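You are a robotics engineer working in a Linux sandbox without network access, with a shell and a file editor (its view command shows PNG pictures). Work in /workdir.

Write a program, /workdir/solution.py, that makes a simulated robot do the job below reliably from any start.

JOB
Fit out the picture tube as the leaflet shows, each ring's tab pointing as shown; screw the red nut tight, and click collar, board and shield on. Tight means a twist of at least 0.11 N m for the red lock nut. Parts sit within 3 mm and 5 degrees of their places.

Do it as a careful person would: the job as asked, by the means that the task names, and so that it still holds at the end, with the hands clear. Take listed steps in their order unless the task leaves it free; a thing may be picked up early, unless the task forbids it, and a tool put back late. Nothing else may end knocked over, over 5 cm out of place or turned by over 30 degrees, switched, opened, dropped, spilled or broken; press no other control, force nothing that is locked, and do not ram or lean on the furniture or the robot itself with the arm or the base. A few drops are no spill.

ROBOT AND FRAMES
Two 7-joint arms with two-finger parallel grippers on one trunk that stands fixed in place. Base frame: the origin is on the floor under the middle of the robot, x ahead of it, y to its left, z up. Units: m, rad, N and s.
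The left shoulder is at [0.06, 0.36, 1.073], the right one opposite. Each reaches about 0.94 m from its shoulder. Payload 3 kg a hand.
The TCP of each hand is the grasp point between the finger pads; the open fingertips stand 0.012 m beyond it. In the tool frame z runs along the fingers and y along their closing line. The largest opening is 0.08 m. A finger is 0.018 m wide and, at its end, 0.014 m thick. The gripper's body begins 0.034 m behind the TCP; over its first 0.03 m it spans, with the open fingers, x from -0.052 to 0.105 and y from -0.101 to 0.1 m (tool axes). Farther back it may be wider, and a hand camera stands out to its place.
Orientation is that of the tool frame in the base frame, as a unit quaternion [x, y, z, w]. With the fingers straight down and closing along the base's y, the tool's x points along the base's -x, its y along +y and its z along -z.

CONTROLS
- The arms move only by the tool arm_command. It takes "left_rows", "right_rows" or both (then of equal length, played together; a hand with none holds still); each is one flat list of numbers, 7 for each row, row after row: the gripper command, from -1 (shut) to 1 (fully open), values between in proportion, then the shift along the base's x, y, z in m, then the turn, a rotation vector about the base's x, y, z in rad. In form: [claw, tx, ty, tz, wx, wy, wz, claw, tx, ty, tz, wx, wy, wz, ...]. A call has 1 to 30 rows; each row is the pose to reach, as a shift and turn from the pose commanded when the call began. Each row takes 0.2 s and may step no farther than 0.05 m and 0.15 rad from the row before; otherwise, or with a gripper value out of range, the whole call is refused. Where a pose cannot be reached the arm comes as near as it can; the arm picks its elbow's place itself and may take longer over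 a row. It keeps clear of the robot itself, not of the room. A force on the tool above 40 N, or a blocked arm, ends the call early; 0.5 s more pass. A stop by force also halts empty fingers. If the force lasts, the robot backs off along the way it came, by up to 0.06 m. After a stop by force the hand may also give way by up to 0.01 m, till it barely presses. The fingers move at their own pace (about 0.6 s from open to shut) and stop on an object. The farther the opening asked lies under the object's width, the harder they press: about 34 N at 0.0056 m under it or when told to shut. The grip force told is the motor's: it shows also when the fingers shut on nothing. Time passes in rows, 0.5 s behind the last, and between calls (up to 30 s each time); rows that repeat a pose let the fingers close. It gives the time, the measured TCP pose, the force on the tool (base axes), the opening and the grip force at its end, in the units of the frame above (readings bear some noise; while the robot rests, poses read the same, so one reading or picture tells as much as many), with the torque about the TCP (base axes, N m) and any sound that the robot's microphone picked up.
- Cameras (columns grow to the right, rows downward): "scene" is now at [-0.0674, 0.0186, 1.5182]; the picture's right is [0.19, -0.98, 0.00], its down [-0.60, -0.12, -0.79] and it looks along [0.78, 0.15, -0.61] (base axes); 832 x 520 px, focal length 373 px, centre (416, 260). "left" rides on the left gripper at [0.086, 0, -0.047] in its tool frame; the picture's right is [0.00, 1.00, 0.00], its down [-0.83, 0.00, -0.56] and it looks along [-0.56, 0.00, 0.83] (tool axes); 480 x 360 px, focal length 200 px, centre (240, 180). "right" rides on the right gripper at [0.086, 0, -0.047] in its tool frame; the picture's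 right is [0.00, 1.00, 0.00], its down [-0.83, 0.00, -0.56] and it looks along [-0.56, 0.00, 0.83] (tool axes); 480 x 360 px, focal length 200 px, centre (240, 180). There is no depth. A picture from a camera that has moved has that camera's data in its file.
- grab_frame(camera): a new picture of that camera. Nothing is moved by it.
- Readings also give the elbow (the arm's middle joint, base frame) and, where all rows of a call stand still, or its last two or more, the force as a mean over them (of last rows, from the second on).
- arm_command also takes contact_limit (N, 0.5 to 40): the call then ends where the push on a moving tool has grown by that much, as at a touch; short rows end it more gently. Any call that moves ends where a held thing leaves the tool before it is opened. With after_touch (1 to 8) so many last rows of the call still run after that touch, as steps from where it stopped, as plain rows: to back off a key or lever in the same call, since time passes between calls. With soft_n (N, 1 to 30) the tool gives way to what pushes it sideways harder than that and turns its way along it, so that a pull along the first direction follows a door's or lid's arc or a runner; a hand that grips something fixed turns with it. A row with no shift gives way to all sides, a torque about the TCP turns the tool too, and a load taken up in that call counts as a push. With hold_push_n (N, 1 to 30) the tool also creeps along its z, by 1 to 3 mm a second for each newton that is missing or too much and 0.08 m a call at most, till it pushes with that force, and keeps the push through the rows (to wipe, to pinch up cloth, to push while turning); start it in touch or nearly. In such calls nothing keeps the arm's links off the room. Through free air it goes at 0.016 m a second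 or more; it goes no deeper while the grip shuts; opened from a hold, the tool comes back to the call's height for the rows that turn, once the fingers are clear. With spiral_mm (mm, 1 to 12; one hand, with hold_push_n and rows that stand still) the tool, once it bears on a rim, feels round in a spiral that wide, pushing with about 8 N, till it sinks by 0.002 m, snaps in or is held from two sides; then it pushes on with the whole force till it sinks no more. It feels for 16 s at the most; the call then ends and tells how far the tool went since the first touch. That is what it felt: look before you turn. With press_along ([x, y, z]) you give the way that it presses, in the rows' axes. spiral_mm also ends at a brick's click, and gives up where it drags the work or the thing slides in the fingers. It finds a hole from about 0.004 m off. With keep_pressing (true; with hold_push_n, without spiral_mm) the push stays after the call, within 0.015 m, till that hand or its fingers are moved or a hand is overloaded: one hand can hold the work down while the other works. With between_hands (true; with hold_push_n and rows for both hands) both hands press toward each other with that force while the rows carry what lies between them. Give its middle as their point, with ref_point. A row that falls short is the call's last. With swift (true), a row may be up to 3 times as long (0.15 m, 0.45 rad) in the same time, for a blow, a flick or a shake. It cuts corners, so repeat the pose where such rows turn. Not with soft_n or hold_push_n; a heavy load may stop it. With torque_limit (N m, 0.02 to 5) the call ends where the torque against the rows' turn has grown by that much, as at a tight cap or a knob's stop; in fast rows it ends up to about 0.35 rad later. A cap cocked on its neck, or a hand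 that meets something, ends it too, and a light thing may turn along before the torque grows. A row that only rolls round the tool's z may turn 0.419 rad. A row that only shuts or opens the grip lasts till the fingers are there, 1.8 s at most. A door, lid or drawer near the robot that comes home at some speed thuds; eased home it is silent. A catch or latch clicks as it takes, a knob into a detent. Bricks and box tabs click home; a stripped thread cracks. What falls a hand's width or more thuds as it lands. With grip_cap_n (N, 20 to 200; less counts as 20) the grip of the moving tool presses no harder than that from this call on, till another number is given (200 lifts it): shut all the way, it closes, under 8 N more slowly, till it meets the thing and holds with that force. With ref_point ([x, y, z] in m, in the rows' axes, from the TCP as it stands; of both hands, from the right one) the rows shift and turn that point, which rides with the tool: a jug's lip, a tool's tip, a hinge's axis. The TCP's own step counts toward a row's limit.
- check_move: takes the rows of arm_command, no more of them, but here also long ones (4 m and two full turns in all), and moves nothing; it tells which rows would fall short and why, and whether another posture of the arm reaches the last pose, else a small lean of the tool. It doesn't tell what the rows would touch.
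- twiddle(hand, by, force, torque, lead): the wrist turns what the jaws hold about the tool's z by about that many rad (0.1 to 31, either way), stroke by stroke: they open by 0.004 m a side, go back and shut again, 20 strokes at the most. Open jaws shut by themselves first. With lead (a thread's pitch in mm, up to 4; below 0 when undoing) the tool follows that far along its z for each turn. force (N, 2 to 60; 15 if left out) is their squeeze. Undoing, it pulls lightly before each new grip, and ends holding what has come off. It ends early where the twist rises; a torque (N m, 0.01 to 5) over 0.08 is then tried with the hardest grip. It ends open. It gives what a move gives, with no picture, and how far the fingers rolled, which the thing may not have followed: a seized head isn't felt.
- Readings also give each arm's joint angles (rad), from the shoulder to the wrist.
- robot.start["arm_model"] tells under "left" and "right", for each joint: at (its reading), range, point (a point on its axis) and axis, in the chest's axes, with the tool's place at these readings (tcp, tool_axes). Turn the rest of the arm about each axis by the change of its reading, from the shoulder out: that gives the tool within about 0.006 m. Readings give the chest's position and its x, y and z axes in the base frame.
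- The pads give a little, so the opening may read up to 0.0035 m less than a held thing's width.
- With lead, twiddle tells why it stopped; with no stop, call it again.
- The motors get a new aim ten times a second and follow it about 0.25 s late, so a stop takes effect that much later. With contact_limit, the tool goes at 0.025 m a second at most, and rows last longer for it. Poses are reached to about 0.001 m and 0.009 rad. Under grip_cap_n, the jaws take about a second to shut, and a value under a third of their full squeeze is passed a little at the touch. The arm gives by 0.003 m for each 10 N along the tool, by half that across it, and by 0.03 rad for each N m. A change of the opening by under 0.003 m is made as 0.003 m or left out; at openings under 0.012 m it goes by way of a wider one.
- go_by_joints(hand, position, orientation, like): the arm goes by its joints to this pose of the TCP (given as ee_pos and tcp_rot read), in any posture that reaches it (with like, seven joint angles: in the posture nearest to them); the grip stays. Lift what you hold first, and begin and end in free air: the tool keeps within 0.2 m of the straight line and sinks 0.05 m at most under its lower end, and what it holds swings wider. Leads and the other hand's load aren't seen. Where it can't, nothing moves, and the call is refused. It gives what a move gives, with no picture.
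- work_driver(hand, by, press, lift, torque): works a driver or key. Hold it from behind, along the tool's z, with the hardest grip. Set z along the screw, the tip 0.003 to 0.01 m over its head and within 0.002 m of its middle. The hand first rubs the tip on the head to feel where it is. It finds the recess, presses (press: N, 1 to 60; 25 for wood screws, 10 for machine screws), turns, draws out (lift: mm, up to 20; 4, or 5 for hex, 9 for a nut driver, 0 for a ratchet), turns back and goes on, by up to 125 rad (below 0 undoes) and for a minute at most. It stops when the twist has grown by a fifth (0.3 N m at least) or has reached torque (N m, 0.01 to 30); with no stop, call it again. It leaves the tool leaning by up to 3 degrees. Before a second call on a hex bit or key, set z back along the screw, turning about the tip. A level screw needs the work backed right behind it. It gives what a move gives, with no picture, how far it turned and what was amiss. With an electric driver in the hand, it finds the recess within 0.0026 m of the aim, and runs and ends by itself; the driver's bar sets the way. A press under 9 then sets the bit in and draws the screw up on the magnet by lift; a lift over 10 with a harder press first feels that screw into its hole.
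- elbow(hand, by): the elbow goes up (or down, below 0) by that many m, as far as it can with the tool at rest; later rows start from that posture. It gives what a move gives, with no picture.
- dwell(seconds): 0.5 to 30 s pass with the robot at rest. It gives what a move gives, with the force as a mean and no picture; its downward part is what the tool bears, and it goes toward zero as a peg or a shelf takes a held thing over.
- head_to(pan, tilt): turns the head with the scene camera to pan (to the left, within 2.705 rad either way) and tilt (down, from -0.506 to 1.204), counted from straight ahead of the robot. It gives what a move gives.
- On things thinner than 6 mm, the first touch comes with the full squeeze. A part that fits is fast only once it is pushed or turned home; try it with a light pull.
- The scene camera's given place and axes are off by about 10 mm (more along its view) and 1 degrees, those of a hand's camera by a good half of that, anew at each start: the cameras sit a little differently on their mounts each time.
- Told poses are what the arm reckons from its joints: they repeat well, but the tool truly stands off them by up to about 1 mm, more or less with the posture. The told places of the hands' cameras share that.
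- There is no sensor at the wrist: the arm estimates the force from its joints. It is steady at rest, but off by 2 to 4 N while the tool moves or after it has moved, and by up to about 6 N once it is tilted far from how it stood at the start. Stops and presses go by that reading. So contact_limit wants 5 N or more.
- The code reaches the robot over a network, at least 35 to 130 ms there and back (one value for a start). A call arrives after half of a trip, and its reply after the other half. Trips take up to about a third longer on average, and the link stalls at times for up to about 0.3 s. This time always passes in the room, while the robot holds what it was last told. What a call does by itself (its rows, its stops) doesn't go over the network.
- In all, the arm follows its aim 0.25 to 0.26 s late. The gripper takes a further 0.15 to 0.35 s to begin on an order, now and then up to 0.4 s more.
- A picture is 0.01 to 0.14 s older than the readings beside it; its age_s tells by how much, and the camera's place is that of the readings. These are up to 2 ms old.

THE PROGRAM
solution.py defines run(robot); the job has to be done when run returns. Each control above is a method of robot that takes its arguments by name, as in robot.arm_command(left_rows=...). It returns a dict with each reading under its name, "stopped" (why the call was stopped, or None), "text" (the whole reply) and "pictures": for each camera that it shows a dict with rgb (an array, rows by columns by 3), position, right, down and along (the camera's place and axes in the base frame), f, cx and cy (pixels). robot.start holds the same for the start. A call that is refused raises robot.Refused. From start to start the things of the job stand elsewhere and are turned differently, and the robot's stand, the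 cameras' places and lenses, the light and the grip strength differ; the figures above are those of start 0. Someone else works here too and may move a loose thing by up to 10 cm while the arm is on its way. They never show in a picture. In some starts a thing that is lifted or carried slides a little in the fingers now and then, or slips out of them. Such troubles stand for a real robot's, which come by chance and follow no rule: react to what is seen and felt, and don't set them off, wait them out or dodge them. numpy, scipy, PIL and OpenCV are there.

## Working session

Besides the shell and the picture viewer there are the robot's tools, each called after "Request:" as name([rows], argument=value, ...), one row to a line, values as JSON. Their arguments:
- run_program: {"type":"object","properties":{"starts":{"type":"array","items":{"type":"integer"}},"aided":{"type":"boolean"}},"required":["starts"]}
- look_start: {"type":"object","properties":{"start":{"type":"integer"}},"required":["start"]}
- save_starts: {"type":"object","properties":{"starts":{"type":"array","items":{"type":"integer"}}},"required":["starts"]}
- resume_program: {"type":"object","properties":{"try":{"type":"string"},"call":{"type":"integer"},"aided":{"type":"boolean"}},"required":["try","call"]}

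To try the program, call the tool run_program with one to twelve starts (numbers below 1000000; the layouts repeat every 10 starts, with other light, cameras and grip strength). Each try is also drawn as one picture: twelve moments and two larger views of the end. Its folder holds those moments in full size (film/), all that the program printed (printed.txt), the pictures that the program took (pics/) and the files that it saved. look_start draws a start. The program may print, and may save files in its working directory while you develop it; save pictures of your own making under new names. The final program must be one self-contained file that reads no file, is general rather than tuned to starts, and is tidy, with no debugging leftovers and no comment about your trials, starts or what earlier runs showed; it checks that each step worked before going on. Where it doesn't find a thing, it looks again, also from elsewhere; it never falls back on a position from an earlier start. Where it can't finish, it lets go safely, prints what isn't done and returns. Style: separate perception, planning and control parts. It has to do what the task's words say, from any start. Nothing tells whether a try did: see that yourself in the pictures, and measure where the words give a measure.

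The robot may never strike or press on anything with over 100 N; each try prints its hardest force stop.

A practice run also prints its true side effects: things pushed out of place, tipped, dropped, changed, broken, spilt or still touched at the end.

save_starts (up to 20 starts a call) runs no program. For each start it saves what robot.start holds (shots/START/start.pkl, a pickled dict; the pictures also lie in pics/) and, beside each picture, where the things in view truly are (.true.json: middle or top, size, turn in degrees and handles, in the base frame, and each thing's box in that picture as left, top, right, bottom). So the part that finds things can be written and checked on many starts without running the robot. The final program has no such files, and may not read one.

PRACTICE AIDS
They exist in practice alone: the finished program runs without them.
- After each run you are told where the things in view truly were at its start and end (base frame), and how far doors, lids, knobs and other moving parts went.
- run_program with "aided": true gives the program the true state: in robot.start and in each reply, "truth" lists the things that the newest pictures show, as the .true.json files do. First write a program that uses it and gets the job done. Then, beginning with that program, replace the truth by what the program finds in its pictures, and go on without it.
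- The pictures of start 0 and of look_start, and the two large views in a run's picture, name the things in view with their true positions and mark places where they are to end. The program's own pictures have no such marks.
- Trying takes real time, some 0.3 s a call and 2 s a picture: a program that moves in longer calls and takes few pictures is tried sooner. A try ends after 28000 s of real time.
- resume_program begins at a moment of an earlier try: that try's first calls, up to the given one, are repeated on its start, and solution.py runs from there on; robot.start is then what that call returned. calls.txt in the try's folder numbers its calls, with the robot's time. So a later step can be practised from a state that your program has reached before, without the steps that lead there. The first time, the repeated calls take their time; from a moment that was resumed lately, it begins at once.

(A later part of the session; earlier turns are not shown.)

```bash
cd /workdir; cat src/50_kinematics.py src/52_grasps.py src/54_planner.py; cat t_plan.py t_survey.py
```

```text
# ======================================================================================
# Planning
# ======================================================================================

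def hand_spheres():
    """Spheres that fill the hand and wrist: x, y, z, radius (tool frame) and the finger they ride on."""
    spheres = [(0, 0, z, radius, 0) for z, radius in ((-135, 52), (-170, 52), (-203, 60), (-237, 58))]
    spheres += [(87, 0, -49, 22, 0), (78, 0, -76, 18, 0), (50, 0, -90, 16, 0), (0, 68, -122, 25, 0), (0, -68, -122, 25, 0)]
    spheres += [(-44, y, z, 9, 0) for y in (-11, 11) for z in (-52, -73)] + [(-30, 0, -56, 12, 0)]
    for y in np.linspace(-96, 96, 17):
        spheres += [(x, y, -40, 6, 0) for x in (-14, 0, 14)]
    for y in np.linspace(-86, 86, 9):
        spheres += [(x * side, y, z, 17, 0) for x, z in ((10, -58), (16, -83)) for side in (-1, 1)]
    for side in (-1, 1):
        spheres += [(x, side * y, z, 0, side) for x in (-9, 0, 9) for y in (0, 7, 14) for z in (FINGERTIP / MM, 3)]
        spheres += [(0, side * 10, -6, 10, side), (0, side * 14, -16, 12, side), (0, side * 15, -27, 12, side)]
    return np.array(spheres) * [MM, MM, MM, MM, 1]


class Chain:
    """The kinematics and the bulk of one arm, with its elbow up."""

    HAND = hand_spheres()
    # Spheres of the forearm: how far back from the wrist, how far to the inner side, radius.
    FOREARM = np.array([(0, 0, 56), (0, 40, 56), (0, 76, 56), (45, 90, 42), (90, 85, 40), (135, 68, 42),
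                        (180, 35, 55), (230, 0, 62), (290, 0, 62)]) * MM
    RADII = np.r_[HAND[:, 3], FOREARM[:, 2], 0.11]
    FREE = [0, 1, 3, 4, 5, 6]

    def __init__(self, model, chest):
        self.at, self.anchors = np.array(model["at"]), apply(chest, np.array(model["point"]))
        self.axes = unit(np.array(model["axis"])) @ chest[:3, :3].T
        self.tool = chest @ pose(model["tcp"], Rotation.from_matrix(np.transpose(model["tool_axes"])).as_rotvec())
        self.shoulder = self.anchors[0]
        self.inward = -np.sign(model["point"][0][1])
        self.low, self.high = np.array(model["range"]).T + [[0.3], [-0.3]]
        self.low[3], self.low[5] = 0.65, 0.3  # short of the stretched elbow and the straight wrist

    def forward(self, joints):
        """Tool poses, and points on and directions of the joint axes, for rows of joint angles."""
        moved, anchors, axes = np.eye(4)[None], [], []
        for anchor, axis, angles in zip(self.anchors, self.axes, (joints - self.at).T):
            turn = np.tile(np.eye(4), (len(joints), 1, 1))
            turn[:, :3, :3] = Rotation.from_rotvec(np.outer(angles, axis)).as_matrix()
            turn[:, :3, 3] = anchor - turn[:, :3, :3] @ anchor
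            moved = moved @ turn
            anchors.append(moved[:, :3, :3] @ anchor + moved[:, :3, 3])
            axes.append(moved[:, :3, :3] @ axis)
        return moved @ self.tool, np.stack(anchors, 1), np.stack(axes, 1)

    def bearing(self, points):
        return np.arctan2(points[..., 1] - self.shoulder[1], points[..., 0] - self.shoulder[0])

    def solve(self, tools):
        """Joint angles for tool poses, and how awkward they are (infinite where out of reach)."""
        joints = np.tile([0.0, 0.4, 0.0, 1.4, 0.0, 1.2, 0.0], (len(tools), 1))
        joints[:, 0] = self.bearing(tools[:, :3, 3] - 0.2 * tools[:, :3, 2]) * self.axes[0, 2]
        now, _, axes = self.forward(joints)
        roll = now[:, :3, :3].transpose(0, 2, 1) @ tools[:, :3, :3]
        joints[:, 6] = np.arctan2(roll[:, 1, 0] - roll[:, 0, 1], roll[:, 0, 0] + roll[:, 1, 1])
        joints[:, 6] *= (axes[:, 6] * now[:, :3, 2]).sum(1)
        for _ in range(10):
            now, anchors, axes = self.forward(joints)
            turn = Rotation.from_matrix(tools[:, :3, :3] @ now[:, :3, :3].transpose(0, 2, 1), ).as_rotvec()
            miss = np.c_[tools[:, :3, 3] - now[:, :3, 3], 0.3 * turn]
            slopes = np.dstack([np.cross(axes, now[:, None, :3, 3] - anchors), 0.3 * axes])[:, self.FREE]
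            step = np.linalg.solve(slopes @ slopes.transpose(0, 2, 1) + 2e-5 * np.eye(6), slopes @ miss[..., None])[..., 0]
            joints[:, self.FREE] += step / np.maximum(np.abs(step).max(1, keepdims=True) / 0.6, 1)
            joints[:, 3] = np.maximum(joints[:, 3], self.low[3] - 0.05)
        middle = (self.low[6] + self.high[6]) / 2
        joints[:, 6] = middle + wrap(joints[:, 6] - middle)
        room = np.minimum(joints - self.low, self.high - joints)
        strain = (np.maximum(1 - room / 0.45, 0) ** 2).sum(1)
        return joints, np.where((norm(miss) < MM) & (room.min(1) > 0), strain, np.inf)

    def spheres(self, joints, gaps):
        """The middles of the spheres with the RADII, for rows of joint angles and finger gaps."""
        tools, anchors, axes = self.forward(joints)
        hand = self.HAND[:, :3] + np.multiply.outer(np.broadcast_to(gaps, len(joints)) / 2, np.outer(self.HAND[:, 4], (0, 1, 0)))
        hand = hand @ tools[:, :3, :3].transpose(0, 2, 1) + tools[:, None, :3, 3]
        back = axes[:, 4] * np.sign((axes[:, 4] * (anchors[:, 3] - anchors[:, 4])).sum(1, keepdims=True))
        forearm = anchors[:, None, 4] + self.FOREARM[:, :2] @ np.stack([back, self.inward * axes[:, 5]], 1)
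        return np.concatenate([hand, forearm, anchors[:, None, 3]], 1)


class Grasp:
    """A way to hold a part.

    The pads meet it at `site`, `depth` beyond the tool point (both in mm), the camera lies
    opposite to the bearing `yaw`, and the hand leans by `lean` about the closing line.
    """

    def __init__(self, site, yaw, lean, depth, width, cost=0.0):
        self.site, self.yaw, self.lean, self.width = np.array(site) * MM, yaw * DEG, lean * DEG, width * MM
        self.tool = tool_pose(self.site, self.yaw, (0, self.lean)) @ pose((0, 0, -depth * MM))
        self.opening = min(self.width + 14 * MM, 80 * MM)
        self.cost = cost + (lean / 25) ** 2


def round_grasps(kind, height, depths, width, leans):
    """Grasps from all sides but that of a tab; the first of the depths is the best."""
    yaws = [yaw for yaw in range(0, 360, 15) if kind not in RINGS or abs(wrap(yaw, 180)) <= 45]
    return [Grasp((0, 0, height), yaw, lean, depth, width, 0.5 * rank)
            for yaw in yaws for lean in leans for rank, depth in enumerate(depths)]


def flat_grasps(height, depths, sizes, offsets, leans):
    """Grasps across either side of a rectangle, at its middle or off it."""
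    return [Grasp(np.r_[offset * np.array([np.cos(yaw * DEG), np.sin(yaw * DEG)]), height], yaw, lean, depth,
                  sizes[1 - yaw // 90 % 2], 0.5 * rank + abs(offset) / 15 + 0.3 * (sizes[yaw // 90 % 2] < max(sizes)))
            for yaw in (0, 90, 180, 270) for offset in offsets for lean in leans for rank, depth in enumerate(depths)]


def coil_grasps():
    """Grasps across the wire, off the middle of a side so that the palm passes the neck."""
    bearings = np.array([(side + offset) for side in (0, 180) for offset in (-36, -30, 30, 36)]) * DEG
    return [Grasp(point / MM, np.arctan2(way[1], way[0]) / DEG + flip, lean, 7.8, 10)
            for point, way in zip(*COIL.shape[0].line(bearings)) for flip in (0, 180) for lean in (0,)]


@functools.lru_cache(maxsize=None)
def grasps_for(kind, fitting):
    """The grasps with which a kind of part can be fitted, or else those that can shift it."""
    steep = (0, -15, 15, -25, 25, -35, 35, -42, 42, -49, 49)
    slight = (0, -10, 10, -18, 18, -25, 25, -32, 32)
    if kind is COIL:
        return coil_grasps()
    if kind is YOKE and fitting:
        grasps = round_grasps(kind, 70, (7, 10.5), 28.6, (0, -10, 10))
        return [grasp for grasp in grasps if abs(wrap(grasp.yaw - np.pi)) < 50 * DEG]
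    if kind is YOKE:
        return round_grasps(kind, 66, (4,), 28.6, steep)
    if kind is BOARD:
        return flat_grasps(13.75, (3, 6), (66, 56), (0,) if fitting else (0, -12, 12, -20, 20), (0,) if fitting else steep)
    if kind is SHIELD:
        return flat_grasps(9, (6, 8.5), (27.6, 37.6), (0,), (0,) if fitting else slight)
    if kind is COLLAR:
        return round_grasps(kind, 4.5, (9, 10.5), 31.4, slight[:5] if fitting else slight)
    if kind is NUT:
        return round_grasps(kind, 4.5, (7, 9), 39.4, slight)
    return round_grasps(kind, 2.1, (9.4, 10.6), 2 * kind.shape[0].radii[0] / MM, slight)


class Transfer:
    """A plan to take a part with an arm and a grasp, and to bring it to the pose `goal`."""

    def __init__(self, arm, grasp, goal, cost):
        self.arm, self.grasp, self.goal, self.cost = arm, grasp, goal, cost


def line(start, end, step=0.04, winding=0):
    """The rows from one tool pose to another; `winding` adds full turns to the shortest way round."""
    (yaw, lean), (end_yaw, end_lean) = yaw_and_lean(start), yaw_and_lean(end)
    shift, turn = end[:3, 3] - start[:3, 3], wrap(end_yaw - yaw) + 2 * np.pi * winding
    count = int(max(norm(shift) / step, np.hypot(1.05 * turn, norm(end_lean - lean)) / 0.14)) + 1
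    return [tool_pose(start[:3, 3] + k * shift, yaw + k * turn, lean + k * (end_lean - lean))
            for k in np.arange(1, count + 1) / count]


class Planner:
    """Chooses grasps, viewpoints and ways that keep the arms in reach and clear of the scene."""

    def __init__(self, scene, arms):
        self.scene, self.arms = scene, arms

    def clearances(self, centres, radii, without=None):
        """For each row of spheres, how far each sphere stays over the floor and from all else."""
        points = centres.reshape(-1, 3)
        over = (points[:, 2] - self.scene.floor(points)).reshape(centres.shape[:2]) - radii
        apart = self.scene.distance(points, without, np.tile(radii, len(centres)) + 0.03)
        return over, apart.reshape(centres.shape[:2]) - radii

    def rate(self, arm, tools, gaps, without=None, lifts=(0.0, 0.05), costs=0.0, most=150):
        """The cost of each tool pose with the way up from it; infinite if out of reach or in collision.

        Only the `most` poses that are easiest to reach are looked at closely.
        """
        tools = np.asarray(tools)
        costs, gaps = np.array(np.broadcast_to(costs, len(tools))), np.broadcast_to(gaps, len(tools))
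        costs[norm(tools[:, :3, 3] - 0.2 * tools[:, :3, 2] - arm.chain.shoulder) > 0.82] = np.inf
        wanted = np.where(Chain.RADII > 0.02, 20 * MM, 7 * MM)
        for lift in lifts:
            chosen = np.flatnonzero(np.isfinite(costs))
            if len(chosen):
                joints, strain = arm.chain.solve(raised(tools[chosen], lift))
                costs[chosen] += strain / len(lifts)
                best = np.argsort(costs[chosen])[:most]
                costs[np.delete(chosen, best)] = np.inf
                chosen, joints = chosen[best], joints[best]
                over, apart = self.clearances(arm.chain.spheres(joints, gaps[chosen]), Chain.RADII, without)
                crowding = 3 * np.maximum(1 - apart / wanted, 0).max(1) ** 2
                clear = (apart.min(1) > 0.7 * MM) & ((over - 3 * MM * (Chain.RADII > 0)).min(1) > -0.3 * MM)
                costs[chosen] += np.where(clear, crowding, np.inf)
        return costs

    def resting(self, part):
        """A part's pose, lifted out of the floor if it was seen slightly too low."""
        skin = apply(part.frame, part.kind.skin)
        return raised(part.frame, np.clip((self.scene.floor(skin) - skin[:, 2]).max(), 0, 4 * MM))

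    def release_pose(self, kind, goal, grasp_tool):
        """The tool pose at which a part bound for its seat `goal` is let go."""
        tool = goal @ grasp_tool
        lowest = self.scene.tube.frame[2, 3] + (0.085 if kind is COIL else LOWEST_OVER_NECK)
        if kind is NUT:
            tool = raised(tool, self.scene.tube.frame[2, 3] + THREAD_START - goal[2, 3])
        return raised(tool, max(lowest - tool[2, 3], 0))

    def hover_height(self, kind, seat):
        """How far over its seat a part is lined up."""
        top = self.scene.tube.frame[2, 3] + self.scene.tube.kind.height
        return top - seat[2, 3] + {COIL: 0.055, YOKE: 0.02}.get(kind, 0.012)

    def _transfers(self, part, frame, goals, fitting, goal_costs=0.0, avoid=()):
        """The possible transfers of a part from `frame` to one of the `goals`, best first."""
        found = []
        for arm in self.arms:
            grasps = [grasp for grasp in grasps_for(part.kind, fitting)]
            costs = self.rate(arm, [frame @ grasp.tool for grasp in grasps], [grasp.opening for grasp in grasps],
                              part, costs=[grasp.cost + 2 * avoid.count(grasp) for grasp in grasps], most=400)
            best = [i for i in np.argsort(costs)[:60 if fitting else 14] if np.isfinite(costs[i])]
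            pairs = list(itertools.product([grasps[i] for i in best], goals))
            if not pairs:
                continue
            costs = np.add.outer(costs[best] + 0.4 * arm.parked, np.broadcast_to(goal_costs, len(goals))).ravel()
            costs += [0.15 * abs(wrap(yaw_of(goal) - yaw_of(frame))) for _, goal in pairs]
            tools = [self.release_pose(part.kind, goal, grasp.tool) if fitting else goal @ grasp.tool for grasp, goal in pairs]
            lift = self.hover_height(part.kind, goals[0]) if fitting else 0.05
            lift -= tools[0][2, 3] - (goals[0] @ pairs[0][0].tool)[2, 3]
            gaps = [grasp.width + 6 * MM if fitting else grasp.opening for grasp, _ in pairs]
            costs = self.rate(arm, tools, gaps, part, (0.0, lift), costs, most=300)
            found += [Transfer(arm, *pair, cost) for pair, cost in zip(pairs, costs) if np.isfinite(cost)]
        return sorted(found, key=lambda transfer: transfer.cost)

    def fitting(self, part, frame=None, avoid=()):
        """The best transfer of a part straight to its seat, or None."""
        turns = np.arange(0, 2 * np.pi - 0.01, part.kind.period or 20 * DEG)
        goals = [self.scene.seat_of(part) @ upright((0, 0, 0), turn) for turn in turns]
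        transfers = self._transfers(part, self.resting(part) if frame is None else frame, goals, True, avoid=avoid)
        return transfers[0] if transfers else None

    def free_spots(self, part):
        """Level poses on the table or the ring board with room for a part, and their costs."""
        table, radius = self.scene.table, part.kind.radius
        grid = itertools.product(*(spread(-half, half, 0.015) for half in table.half), [0])
        points = apply(table.frame, np.array(list(grid)))
        points = points[(table.inset(points) > radius + 0.02) & (apply(inverse(table.frame), points)[:, 0] < 0.06 - radius)]
        points[:, 2] = self.scene.floor(points)
        rim = [self.scene.floor(points + (radius + 3 * MM) * np.array([np.cos(a), np.sin(a), 0])) for a in np.arange(8) * np.pi / 4]
        room = self.scene.distance(points + 8 * MM * UP, part) - radius
        usable = (np.abs(rim - points[:, 2]).max(0) < MM) & (room > 6 * MM)
        fitter = min(self.arms, key=lambda arm: norm(self.scene.tube.frame[:3, 3] - arm.chain.shoulder))
        stretch = norm(points[:, :2] - fitter.chain.shoulder[:2])
        costs = (2 * np.maximum(1 - room / 0.05, 0) ** 2 + 2 * norm(points - part.frame[:3, 3])
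                 + 40 * np.maximum(stretch - 0.74, 0) + np.where(usable & (stretch < 0.79), 0, np.inf))
        return points, costs

    def shifting(self, part, avoid=()):
        """The best transfer of a part to a free spot from where it can be fitted, or None."""
        points, costs = self.free_spots(part)
        goals, goal_costs = [], []
        while len(goals) < 200 and np.isfinite(costs.min()):
            best = costs.argmin()
            for turn in np.arange(12) * 30 * DEG:
                goals.append(upright(points[best] + MM * UP, yaw_of(part.frame) + turn))
                goal_costs.append(costs[best])
            costs = np.where(norm(points - points[best]) < 0.035, np.inf, costs)
        tried = []
        for transfer in self._transfers(part, self.resting(part), goals, False, goal_costs, avoid):
            if len(tried) < 12 and not any(transfer.goal is goal for goal in tried):
                tried.append(transfer.goal)
                if self.fitting(part, transfer.goal):
                    return transfer
        return None

    def viewpoint(self, arm, point, distance, bearing, pitch):
        """A tool pose from which the camera sees a point, as near as may be to the wish.

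        The camera is to look along `bearing`, `pitch` away from straight down.
        """
        camera = inverse(arm.tool) @ arm.camera
        changes = np.array(list(itertools.product(np.arange(-6, 6) * 30, (-10, 0, 12, 24), (1, 1.2, 1.45, 1.75))))
        tools = []
        for turn, flatter, farther in changes:
            tool = tool_pose(point, bearing + turn * DEG, (0, np.arccos(camera[2, 2]) - pitch - flatter * DEG))
            tools.append(tool @ pose(-camera[:3, 3] - distance * farther * camera[:3, 2]))
        costs = np.abs(changes[:, 0]) / 40 + np.abs(changes[:, 1]) / 25 + 3 * (changes[:, 2] - 1)
        costs = self.rate(arm, tools, arm.gap, arm.load, (-0.015, 0.02), costs, most=200)
        return tools[costs.argmin()] if np.isfinite(costs.min()) else None

    def _load_points(self, arm):
        """Points of the held part in the tool frame, also as they would hang if it drooped."""
        if arm.load is None:
            return np.zeros((0, 3))
        skin = arm.load.kind.skin
        points = apply(arm.grip, skin[::len(skin) // 50 + 1])
        return np.r_[points, points + np.outer(0.25 * norm(points[:, :2]), UP)]

    def _way_cost(self, arm, tools):
        """The cost of a way (the first pose is its start); infinite if it is blocked."""
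        tools = np.array(tools)
        joints, strain = arm.chain.solve(tools)
        if np.isinf(strain[3:]).any() or np.abs(np.diff(joints, axis=0)).max() > 0.7:
            return np.inf
        load = self._load_points(arm)
        centres = np.concatenate([arm.chain.spheres(joints, max(arm.gap, arm.opening)),
                                  load @ tools[:, :3, :3].transpose(0, 2, 1) + tools[:, None, :3, 3]], 1)
        radii = np.r_[Chain.RADII, np.zeros(len(load))]
        clear = np.minimum(*self.clearances(centres, radii, arm.load)).min(1)
        for other in self.arms:
            if other is not arm:
                theirs = other.chain.spheres(other.joints[None], other.gap)[0]
                apart = norm(centres[:, radii > 0.01, None] - theirs[Chain.RADII > 0.01]) - Chain.RADII[Chain.RADII > 0.01]
                clear = np.minimum(clear, (apart.min(2) - radii[radii > 0.01]).min(1) - 0.02)
        if clear.min() < min(8 * MM, clear[0] - MM, clear[-1] - MM):
            return np.inf
        return len(tools) + 12 * (np.maximum(1 - clear / 0.03, 0) ** 2).sum() + 0.5 * strain[3:].sum()

    def _lifted(self, arm, tool, level):
        """A tool pose raised to a level, and drawn in toward the shoulder till it is in easy reach."""
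        inward = unit((arm.chain.shoulder - tool[:3, 3]) * [1, 1, 0])
        tools = np.array([shifted(tool, max(level - tool[2, 3], 0) * UP + inward * k) for k in np.arange(0, 0.2, 0.02)])
        return tools[np.argmin(arm.chain.solve(tools)[1] + 0.3 * np.arange(len(tools)))]

    def way(self, arm, goal):
        """Rows that take an arm from where it is to a tool pose through free air."""
        start = arm.aim
        joints = arm.chain.solve(np.array([start, goal]))[0]
        turn = wrap(yaw_and_lean(goal)[0] - yaw_and_lean(start)[0])
        needed = np.diff(joints[:, 0] - joints[:, 6])[0] * arm.chain.axes[0, 2]
        winding = round((needed - turn) / (2 * np.pi))
        best, best_cost = None, np.inf
        for pull, height in itertools.product((0.0, 0.1), (0.0, 0.12, 0.2, 0.27, 0.33, 0.39)):
            ends = [self._lifted(arm, tool, self.scene.table.level + height) for tool in (start, goal)]
            inner = [shifted(tool, pull * unit((arm.chain.shoulder - tool[:3, 3]) * [1, 1, 0])) for tool in ends]
            for stops in ([start, ends[0], inner[0], inner[1], ends[1], goal],):
                rows = []
                for leg, (first, second) in enumerate(zip(stops, stops[1:])):
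                    if leg == 2 or norm(step_between(first, second)) > 1e-6:
                        rows += line(first, second, winding=winding * (leg == 2))
                if len(rows) < best_cost:
                    cost = self._way_cost(arm, [start, *rows])
                    if cost < best_cost:
                        best, best_cost = rows, cost
        if best is None:
            raise Failed(f"the {arm.hand} arm has no free way")
        return best


from tools import *
import lib,time,sys
from lib import *
from scipy.spatial.transform import Rotation
np.set_printoptions(precision=3,suppress=True,linewidth=200)
N={k.name:k for k in KINDS().values()}
class A:
    def __init__(s,st,h):
        s.hand=h; s.chain=Chain(st['arm_model'][h],pose(st['chest position'])); s.parked=False; s.load=None; s.gap=s.opening=0.08
        s.park()
    def park(s): s.put(tool_pose(np.r_[s.chain.shoulder[:2]+[0.34,0],1.19]))
    def put(s,T): s.aim=s.tool=T; s.joints=s.chain.solve(T[None])[0][0]
for s in map(int,sys.argv[1:]):
    st,_=survey(s); tab,bodies,cl,lf=pickle.load(open(f'v/full{s}.pkl','rb'))
    tab.frame[2,3]=0.86
    sc=Scene(tab); sc.clutter=cl; sc.fixtures=[lf]; B=list(bodies)
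    for t in sc.things:
        i=[n for n,_ in B].index(t.kind.name); t.frame=B.pop(i)[1]
    sc.tube.frame[2,3]=0.86
    arms=[A(st,h) for h in HANDS]; pl=Planner(sc,arms); out=[]; t0=time.time(); rows=0
    def sim(p,t,fit):
        global rows
        a=t.arm
        for o in arms:
            if o is not a: o.park(); o.parked=True
        a.parked=False; a.gap=a.opening=t.grasp.opening
        T=p.frame@t.grasp.tool
        try: rows+=len(pl.way(a,raised(T,0.08)))
        except Failed: out.append('NOWAY1')
        a.put(raised(T,0.09 if p.kind is COIL else 0.05)); a.load=p; a.grip=inverse(t.grasp.tool); a.gap=a.opening=t.grasp.width
        G=raised(t.goal@t.grasp.tool,pl.hover_height(p.kind,t.goal) if fit else 0.04)
        try: rows+=len(pl.way(a,G))
        except Failed: out.append('NOWAY2')
        a.put(raised(G,0.02)); a.load=None; p.frame=t.goal
    for p in list(sc.parts):
        t=pl.fitting(p)
        if t is None:
            r=pl.shifting(p)
            if r is None: out.append(p.kind.name+' NONE'); sc.mount(p); continue
            out.append('[%s%d/%.1f@%.2f,%.2f]'%(r.arm.hand[0],round(r.grasp.lean/DEG),r.cost,*r.goal[:2,3])); sim(p,r,False); t=pl.fitting(p)
        out.append('%s:%s%d/%.1f'%(p.kind.name[:3],t.arm.hand[0],round(t.grasp.lean/DEG),t.cost)); sim(p,t,True); sc.mount(p)
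    print(s,round(time.time()-t0),rows,' '.join(out))
from tools import *
import lib,time,sys
from lib import *
np.set_printoptions(precision=1,suppress=True,linewidth=200)
K=KINDS(); ims=[]
for s in map(int,sys.argv[1:]):
    st,views,c=calibrated(s); t0=time.time()
    tab=find_table(views,c.points); print(s,'table',np.round(tab.frame[:3,3],4).tolist(),round(yaw_of(tab.frame)/DEG,1),np.round(2*tab.half,3).tolist(),round(time.time()-t0,1))
    bodies=[]
    for kind,n in ((TUBE,1),(COIL,1),(YOKE,1),(BOARD,1),(PURPLE,1),(GREEN,1),(YELLOW,1),(NUT,1),(SPACER,3),(COLLAR,1),(TRAY,1),(SHIELD,1)):
        t0=time.time()
        fits=search(kind,views,tab,bodies,[b for b in bodies if kind not in(TRAY,COIL) and b.kind not in(TRAY,COIL)],n)
        T=[(t,tpose(t,kind)) for t in st['truth'] if K.get(t['name']) is kind]
        if len(fits)<n: print('  MISSING',kind.name)
        for f in fits:
            bodies.append(Body(kind,f.frame))
            if not T: continue
            t,F=min(T,key=lambda x:norm(x[1][:3,3]-f.frame[:3,3]))
            e=(f.frame[:3,3]-F[:3,3])*1000; ey=wrap(yaw_of(f.frame)-yaw_of(F),2*np.pi if kind is TRAY else kind.period)/DEG if kind.period else 0
            if f.score<0.3 or norm(e)>(2.5 if t['tilt']<3 else 7) or abs(ey)>2.5 or abs(tilt_of(f.frame)/DEG-t['tilt'])>3: print('  %-12s'%kind.name,e,'yaw %.1f tilt %.0f/%d sc %.2f su %.2f t %.1f'%(ey,tilt_of(f.frame)/DEG,t['tilt'],f.score,f.support,time.time()-t0))
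    t0=time.time(); cl=Clutter(views,c.points,tab,bodies)
    im=cv2.applyColorMap(np.uint8(np.clip(cl.heights/0.3*230+25*(cl.heights>0),0,255)),cv2.COLORMAP_TURBO)[...,::-1].copy(); im[(cl.grid[25]<0)&(cl.heights<0.2)]=255
    ims.append(cv2.resize(im.transpose(1,0,2)[::-1,::-1],None,fx=3,fy=3,interpolation=0))
    pickle.dump((tab,[(b.kind.name,b.frame) for b in bodies],cl),open(f'v/scene{s}.pkl','wb'))
save('a'+sys.argv[1],grid(ims,3))
```

```bash
cd /workdir; cat tools.py base2.py; cat solution.py | tail -80
```

```text
import pickle, json, numpy as np, cv2
from PIL import Image
def load(s):
    return pickle.load(open(f'/workdir/shots/{s}/start.pkl','rb'))
def truth(s):
    out=[]
    seen=set()
    for c in ('scene','left','right'):
        for t in json.load(open(f'/workdir/shots/{s}/pics/000_{c}.true.json'))['things']:
            k=(t['name'],tuple(t['centre']))
            if k not in seen:
                seen.add(k); out.append(t)
    return out
def grid(ims,nc):
    h=max(i.shape[0] for i in ims); w=max(i.shape[1] for i in ims)
    nr=(len(ims)+nc-1)//nc
    G=np.zeros((nr*h,nc*w,3),np.uint8)
    for k,i in enumerate(ims):
        if i.ndim==2: i=np.dstack([i]*3)
        G[(k//nc)*h:(k//nc)*h+i.shape[0],(k%nc)*w:(k%nc)*w+i.shape[1]]=i
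    return G
def save(n,im): Image.fromarray(np.asarray(im).astype(np.uint8)).save(f'/workdir/v/{n}.png')
def up(im,k): return cv2.resize(im,None,fx=k,fy=k,interpolation=cv2.INTER_CUBIC)
def pk(run,n):
    import glob
    d=glob.glob(f'/workdir/runs/{run}*')[0] if not str(run).startswith('/') else run
    return pickle.load(open(f'{d}/{n}.pkl','rb'))
def rect(pic,o,ex,ey,w,h,res):
    # sample plane o+ u*ex + v*ey, u in [0,w], v in [0,h]
    u,v=np.meshgrid(np.arange(int(w/res))*res,np.arange(int(h/res))*res)
    P=np.array(o)+u[...,None]*np.array(ex)+v[...,None]*np.array(ey)-pic['position']
    z=P@pic['along']
    x=pic['cx']+pic['f']*(P@pic['right'])/z-0.5; y=pic['cy']+pic['f']*(P@pic['down'])/z-0.5
    return cv2.remap(pic['rgb'],x.astype(np.float32),y.astype(np.float32),cv2.INTER_CUBIC)
def ray(pic,u,v):
    d=pic['along']+(u+0.5-pic['cx'])/pic['f']*pic['right']+(v+0.5-pic['cy'])/pic['f']*pic['down']
    return d/np.linalg.norm(d)
def tri(obs):
    A=np.zeros((3,3)); b=np.zeros(3)
    for pic,u,v in obs:
        d=ray(pic,u,v); M=np.eye(3)-np.outer(d,d); A+=M; b+=M@pic['position']
    return np.linalg.solve(A,b)
def proj(pic,P):
    P=np.asarray(P,float)-pic['position']; z=P@pic['along']
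    return np.stack([pic['cx']+pic['f']*(P@pic['right'])/z-0.5,pic['cy']+pic['f']*(P@pic['down'])/z-0.5],-1)
def ruled(pic,c,ex,ey,w,h,res=0.0002,lab=(0,0),step=0.01,gain=1.0):
    "view of the plane through c; ex right, ey up; ticks in mm"
    ex=np.array(ex,float); ey=np.array(ey,float)
    im=rect(pic,np.array(c)-ex*w/2+ey*h/2,ex,-ey,w,h,res)
    im=(255*(im/255.)**(1/gain)).astype(np.uint8).copy()
    H,W=im.shape[:2]
    xs=np.arange(np.ceil((lab[0]-w/2)/step),(lab[0]+w/2)/step)*step; ys=np.arange(np.ceil((lab[1]-h/2)/step),(lab[1]+h/2)/step)*step
    for x in xs:
        u=int(round((x-lab[0]+w/2)/res)); cv2.putText(im,'%d'%round(x*1000),(u-8,12),0,0.38,(0,255,255),1)
        for y in ys:
            v=int(round((lab[1]+h/2-y)/res)); cv2.line(im,(u-2,v),(u+2,v),(0,255,255),1); cv2.line(im,(u,v-2),(u,v+2),(0,255,255),1)
    for y in ys:
        v=int(round((lab[1]+h/2-y)/res)); cv2.putText(im,'%d'%round(y*1000),(0,v+4),0,0.38,(0,255,255),1)
    return im
def side(pic,c,w,h,res=0.0002,z0=0.86,**k):
    d=np.array(c)-pic['position']; d[2]=0; d/=np.linalg.norm(d)
    return ruled(pic,c,[d[1],-d[0],0],[0,0,1],w,h,res,lab=(0,c[2]-z0),**k)
def top(pic,c,w,h,res=0.0002,yaw=-90,**k):
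    a=np.radians(yaw)
    return ruled(pic,c,[np.cos(a),np.sin(a),0],[-np.sin(a),np.cos(a),0],w,h,res,**k)
def survey(s):
    d='/workdir/runs/%s_start%d'%('013' if s in(17,18) else '014',s)
    st=pickle.load(open(d+'/start.pkl','rb'))
    out=[dict(pic=st['pictures'][h],read=st,hand=h,name='s'+h[0]) for h in('left','right')]
    for n in 'a0 a1 b0 b1 b2 b3'.split():
        for h in('left','right'):
            out.append(dict(pk(d,n+h[0]),hand=h,name=n+h[0]))
    return st,out
def mkview(v,hand=None):
    import lib
    from scipy.spatial.transform import Rotation
    h=hand or v['hand']; r=v['read']
    return lib.View(v['pic'],h,lib.pose(r[h+'_ee_pos'],Rotation.from_quat(r[h+'_tcp_rot']).as_rotvec()),r[h+'_finger_gap'])
def calview(p):
    import lib
    v=lib.View(p,'left',np.eye(4),0.08); return v
def overlay(v,bodies,k=3,half=None,col=(0,255,255),im=None,sp=0.0015):
    import lib
    im=up(v.rgb,k).copy() if im is None else im; allp=[]
    for shape,T in bodies:
        for s in shape:
            P=lib.apply(T,s.edges(lib.apply(lib.inverse(T),v.eye),sp)[0]); d=lib.norm(P-v.eye)
            r,_,_=lib.cast([lib.Body(lib.Kind('x',a),b) for a,b in bodies],v.eye,(P-v.eye)/d[:,None]); P=P[r>d-0.0015]
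            q=(v.project(P)[0]+0.5)*k-0.5; allp.append(q)
            for x,y in q:
                if 0<=x<im.shape[1]-1 and 0<=y<im.shape[0]-1: im[int(round(y)),int(round(x))]=col
    q=np.concatenate(allp); c=(q.min(0)+q.max(0))/2
    if half is None: return im
    return cv2.getRectSubPix(im,(2*half,2*half),(float(round(c[0]))+.5,float(round(c[1]))+.5))
def tpose(t,kind):
    import lib
    c=np.array(t['centre']); yaw=np.radians(t['yaw']-90); T=lib.upright(c,yaw)
    lo,hi=kind.skin.min(0),kind.skin.max(0); m=(lo+hi)/2
    if kind.name=='yoke': m=np.array([0,0,0.035])
    return T@lib.pose(-m)
def KINDS():
    import lib
    return {'picture tube':lib.TUBE,'blue degaussing coil':lib.COIL,'deflection yoke':lib.YOKE,'purple magnet ring':lib.PURPLE,'green magnet ring':lib.GREEN,'yellow magnet ring':lib.YELLOW,'white spacer':lib.SPACER,'red lock nut':lib.NUT,'steel neck collar':lib.COLLAR,'brown neck board':lib.BOARD,'tin shield':lib.SHIELD,'ring board':lib.TRAY}
def calibrated(s):
    import lib
    st,V=survey(s); c=lib.Calibration(); views=[mkview(v) for v in V]
    for v in views: c.add(v)
    c.solve(); return st,views,c
def closeup(p,hand='left',gap=0.08,tint=None):
    import lib
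    v=lib.View(p,hand,np.eye(4),gap)
    m=np.eye(4); m[:3,:3]=np.array([[0,1,0],[-0.8268,0,-0.5625],[-0.5625,0,0.8268]]).T; m[:3,3]=[0.086,0,-0.047]
    v.tool=v.told@np.linalg.inv(m); v.balance(v.finger_tint()); return v
import numpy as np, cv2, pickle
from scipy.spatial.transform import Rotation as Rot
DOWN=Rot.from_quat([0,1,0,0])
def Rz(a): return Rot.from_rotvec([0,0,np.radians(a)])
def Ry(a): return Rot.from_rotvec([0,np.radians(a),0])
def Rx(a): return Rot.from_rotvec([np.radians(a),0,0])
class Bot:
    def __init__(s,robot):
        s.r=robot; s.last=st=robot.start if 'left_ee_pos' in robot.start else robot.dwell(seconds=0.5); s.gap={h:min(0.08,st[h+'_finger_gap']) if st[h+'_grip_force']<5 else 0 for h in('left','right')}; s.n=0
        s.aim={h:s.pose(h) for h in ('left','right')}
    def pose(s,h): return np.array(s.last[h+'_ee_pos']),Rot.from_quat(s.last[h+'_tcp_rot'])
    def say(s,h,tag):
        L=s.last; p,R=s.pose(h)
        extra=[l for l in L['text'].split('\n') if not l.startswith(('left_','right_','time','chest','head','left joints','right joints'))]
        print(h[0],tag,np.round(p,4),'F',L[h+'_contact_force'],'gap',L[h+'_finger_gap'],L[h+'_grip_force'],[e[:150] for e in extra])
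    def go(s,h,p=None,R=None,gap=None,step=0.04,astep=0.14,hold=0,tag='',**kw):
        if gap is not None: s.gap[h]=gap
        p0,R0=s.aim[h]
        if p is None: p=p0
        if R is None: R=R0
        p=np.array(p,float)
        while True:
            p0,R0=s.aim[h]
            d=p-p0; w=(R*R0.inv()).as_rotvec()
            n=max(1,int(np.ceil(max(np.linalg.norm(d)/step,np.linalg.norm(w)/astep))))
            rows=[[s.gap[h]/0.04-1,*(d*min(k,n)/n),*(w*min(k,n)/n)] for k in range(1,n+1+hold)][:30]
            s.last=s.r.arm_command(**{h+'_rows':[float(x) for r in rows for x in r]},**kw)
            s.aim[h]=(p0+rows[-1][1:4],Rot.from_rotvec(rows[-1][4:])*R0)
            p1,R1=s.pose(h)
            if s.last['stopped'] or np.linalg.norm(p1-s.aim[h][0])>0.003 or 'hold_push_n' in kw:
                s.aim[h]=(p1,R1 if (R1*s.aim[h][1].inv()).magnitude()>0.02 else s.aim[h][1]); break
            if n<=30: break
        if tag or s.last['stopped'] or np.linalg.norm(p1-p)>0.003: s.say(h,tag+' err'+str(np.round(1000*(p1-p),1)))
        return s.last
    def dz(s,h,d,**kw): return s.go(h,s.aim[h][0]+[0,0,d],**kw)
    def shot(s,c,name=None):
        r=s.r.grab_frame(camera=c); pic=r['pictures'][c]
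        s.n+=1; s.truth=r.get('truth')
        pickle.dump({'pic':pic,'truth':r.get('truth'),'read':{k:v for k,v in s.last.items() if k not in('pictures','truth')}},open(f'{name or "s%03d"%s.n}.pkl','wb'))
        return pic
    def tell(s,name):
        for t in s.truth or []:
            if name in t['name']: print('   T',t['name'],t['centre'],t['yaw'],t['tilt'],t['foot_top_z'])
CAM=np.array([0.086,0,-0.047]); ALONG=np.array([-0.5625,0,0.8268])
def view_pose(target,dist,R):
    return np.array(target)-R.apply(ALONG*dist+CAM)
    def say(s,h,tag):
        L=s.last; p,R=s.pose(h)
        extra=[l for l in L['text'].split('\n') if not l.startswith(('left_','right_','time','chest','head','left joints','right joints'))]
        print(h[0],tag,np.round(p,4),'F',L[h+'_contact_force'],'gap',L[h+'_finger_gap'],L[h+'_grip_force'],[e[:150] for e in extra])
    def go(s,h,p=None,R=None,gap=None,step=0.04,astep=0.14,hold=0,tag='',**kw):
        if gap is not None: s.gap[h]=gap
        p0,R0=s.aim[h]
        if p is None: p=p0
        if R is None: R=R0
        p=np.array(p,float)
        while True:
            p0,R0=s.aim[h]
            d=p-p0; w=(R*R0.inv()).as_rotvec()
            n=max(1,int(np.ceil(max(np.linalg.norm(d)/step,np.linalg.norm(w)/astep))))
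            rows=[[s.gap[h]/0.04-1,*(d*min(k,n)/n),*(w*min(k,n)/n)] for k in range(1,n+1+hold)][:30]
            s.last=s.r.arm_command(**{h+'_rows':[float(x) for r in rows for x in r]},**kw)
            s.aim[h]=(p0+rows[-1][1:4],Rot.from_rotvec(rows[-1][4:])*R0)
            p1,R1=s.pose(h)
            if s.last['stopped'] or np.linalg.norm(p1-s.aim[h][0])>0.003 or 'hold_push_n' in kw:
                s.aim[h]=(p1,R1 if (R1*s.aim[h][1].inv()).magnitude()>0.02 else s.aim[h][1]); break
            if n<=30: break
        if tag or s.last['stopped'] or np.linalg.norm(p1-p)>0.003: s.say(h,tag+' err'+str(np.round(1000*(p1-p),1)))
        return s.last
    def dz(s,h,d,**kw): return s.go(h,s.aim[h][0]+[0,0,d],**kw)
    def shot(s,c,name=None):
        r=s.r.grab_frame(camera=c); pic=r['pictures'][c]
        s.n+=1; s.truth=r.get('truth')
        pickle.dump({'pic':pic,'truth':r.get('truth'),'read':{k:v for k,v in s.last.items() if k not in('pictures','truth')}},open(f'{name or "s%03d"%s.n}.pkl','wb'))
        return pic
    def tell(s,name):
        for t in s.truth or []:
            if name in t['name']: print('   T',t['name'],t['centre'],t['yaw'],t['tilt'],t['foot_top_z'])
CAM=np.array([0.086,0,-0.047]); ALONG=np.array([-0.5625,0,0.8268])
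def view_pose(target,dist,R):
    return np.array(target)-R.apply(ALONG*dist+CAM)
def run(robot):
    b=Bot(robot); L='left'; Rr='right'
    N=np.array([0.7277,0.195,0.86]); ty=-94
    spot=np.array([0.634,-0.005,0.868])
    def find(name,near):
        return min((t for t in b.truth if name in t['name']),key=lambda t:np.linalg.norm(np.array(t['centre'])[:2]-near[:2]))
    def tell(name,near=N):
        t=find(name,np.array(near)); print('   T',t['name'],t['centre'],t['yaw'],t['tilt'],t['foot_top_z']); return t
    def extra(): print('   X',[l[:110] for l in b.last['text'].split('\n') if not l.startswith(('left','right_','chest','head'))], b.last['left_ee_pos'], b.last['left_contact_force'])
    b.go(L,[N[0],N[1],1.0455],step=0.02,gap=0.052)
    for tq in (0.22,0.32,0.45,0.65,0.9):
        b.last=robot.twiddle(hand=L,by=2.0,force=15,torque=tq,lead=1.5); extra(); txt=b.last['text']; b.aim[L]=b.pose(L); b.gap[L]=0.06
        b.shot(L); print(tq,[(n,find(n,N)['yaw']) for n in ('nut','yellow','green','purple','yoke','tube')])
        if 'crack' in txt: break
    b.dz(L,0.07)
    def relay(name,c,w,z,yaw,yaw2):
        Rg=Rz(yaw)*DOWN
        b.go(Rr,[c[0],c[1],0.96],Rg,gap=w+0.014); b.go(Rr,[c[0],c[1],0.90],Rg); b.go(Rr,[c[0],c[1],z],Rg,step=0.005)
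        b.go(Rr,gap=0,hold=1); b.dz(Rr,0.025,step=0.01)
        b.go(Rr,spot+[0,0,0.05],Rz(yaw2)*DOWN)
        b.go(Rr,spot+[0,0,0.005],contact_limit=6,step=0.005); b.go(Rr,gap=w+0.012,hold=1); b.dz(Rr,0.06); b.go(Rr,[0.55,-0.25,1.0])
    def fetch(name,w,yaw,z):
        b.go(L,[0.6,0.05,1.14],DOWN,gap=w+0.012); b.go(L,spot+[0,0,0.05],Rz(yaw)*DOWN); b.shot(L,name+'_flat'); t=tell(name,spot)
        c=np.array(t['centre'])
        b.go(L,[c[0],c[1],z],contact_limit=6,step=0.005)
        b.go(L,gap=0,hold=1); b.dz(L,0.03,step=0.01); b.go(L,[0.6,0.05,1.13])
    def press(name,n,**k):
        b.last=robot.arm_command(left_rows=[-1,0,0,0,0,0,0]*10,hold_push_n=n,**k); extra(); b.aim[L]=b.pose(L); b.shot(L); tell(name)
    def raw(g,dz):
        b.last=robot.arm_command(left_rows=[g,0,0,dz,0,0,0]*2); print('raw',g,dz); extra(); b.aim[L]=b.pose(L)
    c=np.array([0.827,0.472]); Rg=Rz(-127)*DOWN
    b.go(L,[0.75,0.42,1.12],Rg,gap=0.075); b.go(L,[c[0],c[1],0.90])
    b.go(L,[c[0],c[1],0.8745],step=0.01,contact_limit=6); b.go(L,gap=0,hold=1)
    b.dz(L,0.03,step=0.01); b.go(L,[0.76,0.40,1.12]); b.go(L,[N[0],N[1],1.11],Rz(-4)*DOWN,step=0.025); b.shot(L,'board_over'); tell('neck board')
    b.go(L,[N[0],N[1],1.07],contact_limit=6,step=0.004); extra()
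    press('neck board',28); raw(-1,0); raw(-1,0.002); raw(0.85,0); raw(0.85,0.01); raw(0.85,0.04); b.gap[L]=0.075; b.shot(L,'board_done')
    relay('shield',[0.588,-0.262],0.028,0.8765,22-90,4-90); fetch('shield',0.028,4-90,0.8855)
    M=N+0.006*np.array([np.cos(np.radians(-4)),np.sin(np.radians(-4)),0])+[0.001,0.001,0]
    b.go(L,[M[0],M[1],1.12],Rz(-94)*DOWN,step=0.025); b.shot(L,'shield_over'); tell('shield')
    b.go(L,[M[0],M[1],1.085],contact_limit=6,step=0.004); extra(); b.shot(L,'shield_low'); tell('shield')
    press('shield',15,spiral_mm=3); press('shield',28)
    b.go(L,gap=0.036,hold=1); b.dz(L,0.06); b.shot(L,'shield_done'); tell('shield')
    b.go(L,[0.5,0.25,1.2],DOWN); b.go(Rr,[0.5,-0.25,1.2],Rz(90)*Ry(-45)*DOWN)
    for k,(p,R) in enumerate((([0.52,0.25,1.17],DOWN),([0.55,0.35,1.25],Rx(80)*DOWN),([0.65,0.3,1.2],Rx(45)*Ry(-40)*DOWN))):
        b.go(L,p,R,hold=1); b.shot(Rr,f'arm{k}r'); b.shot('scene',f'arm{k}s')
```

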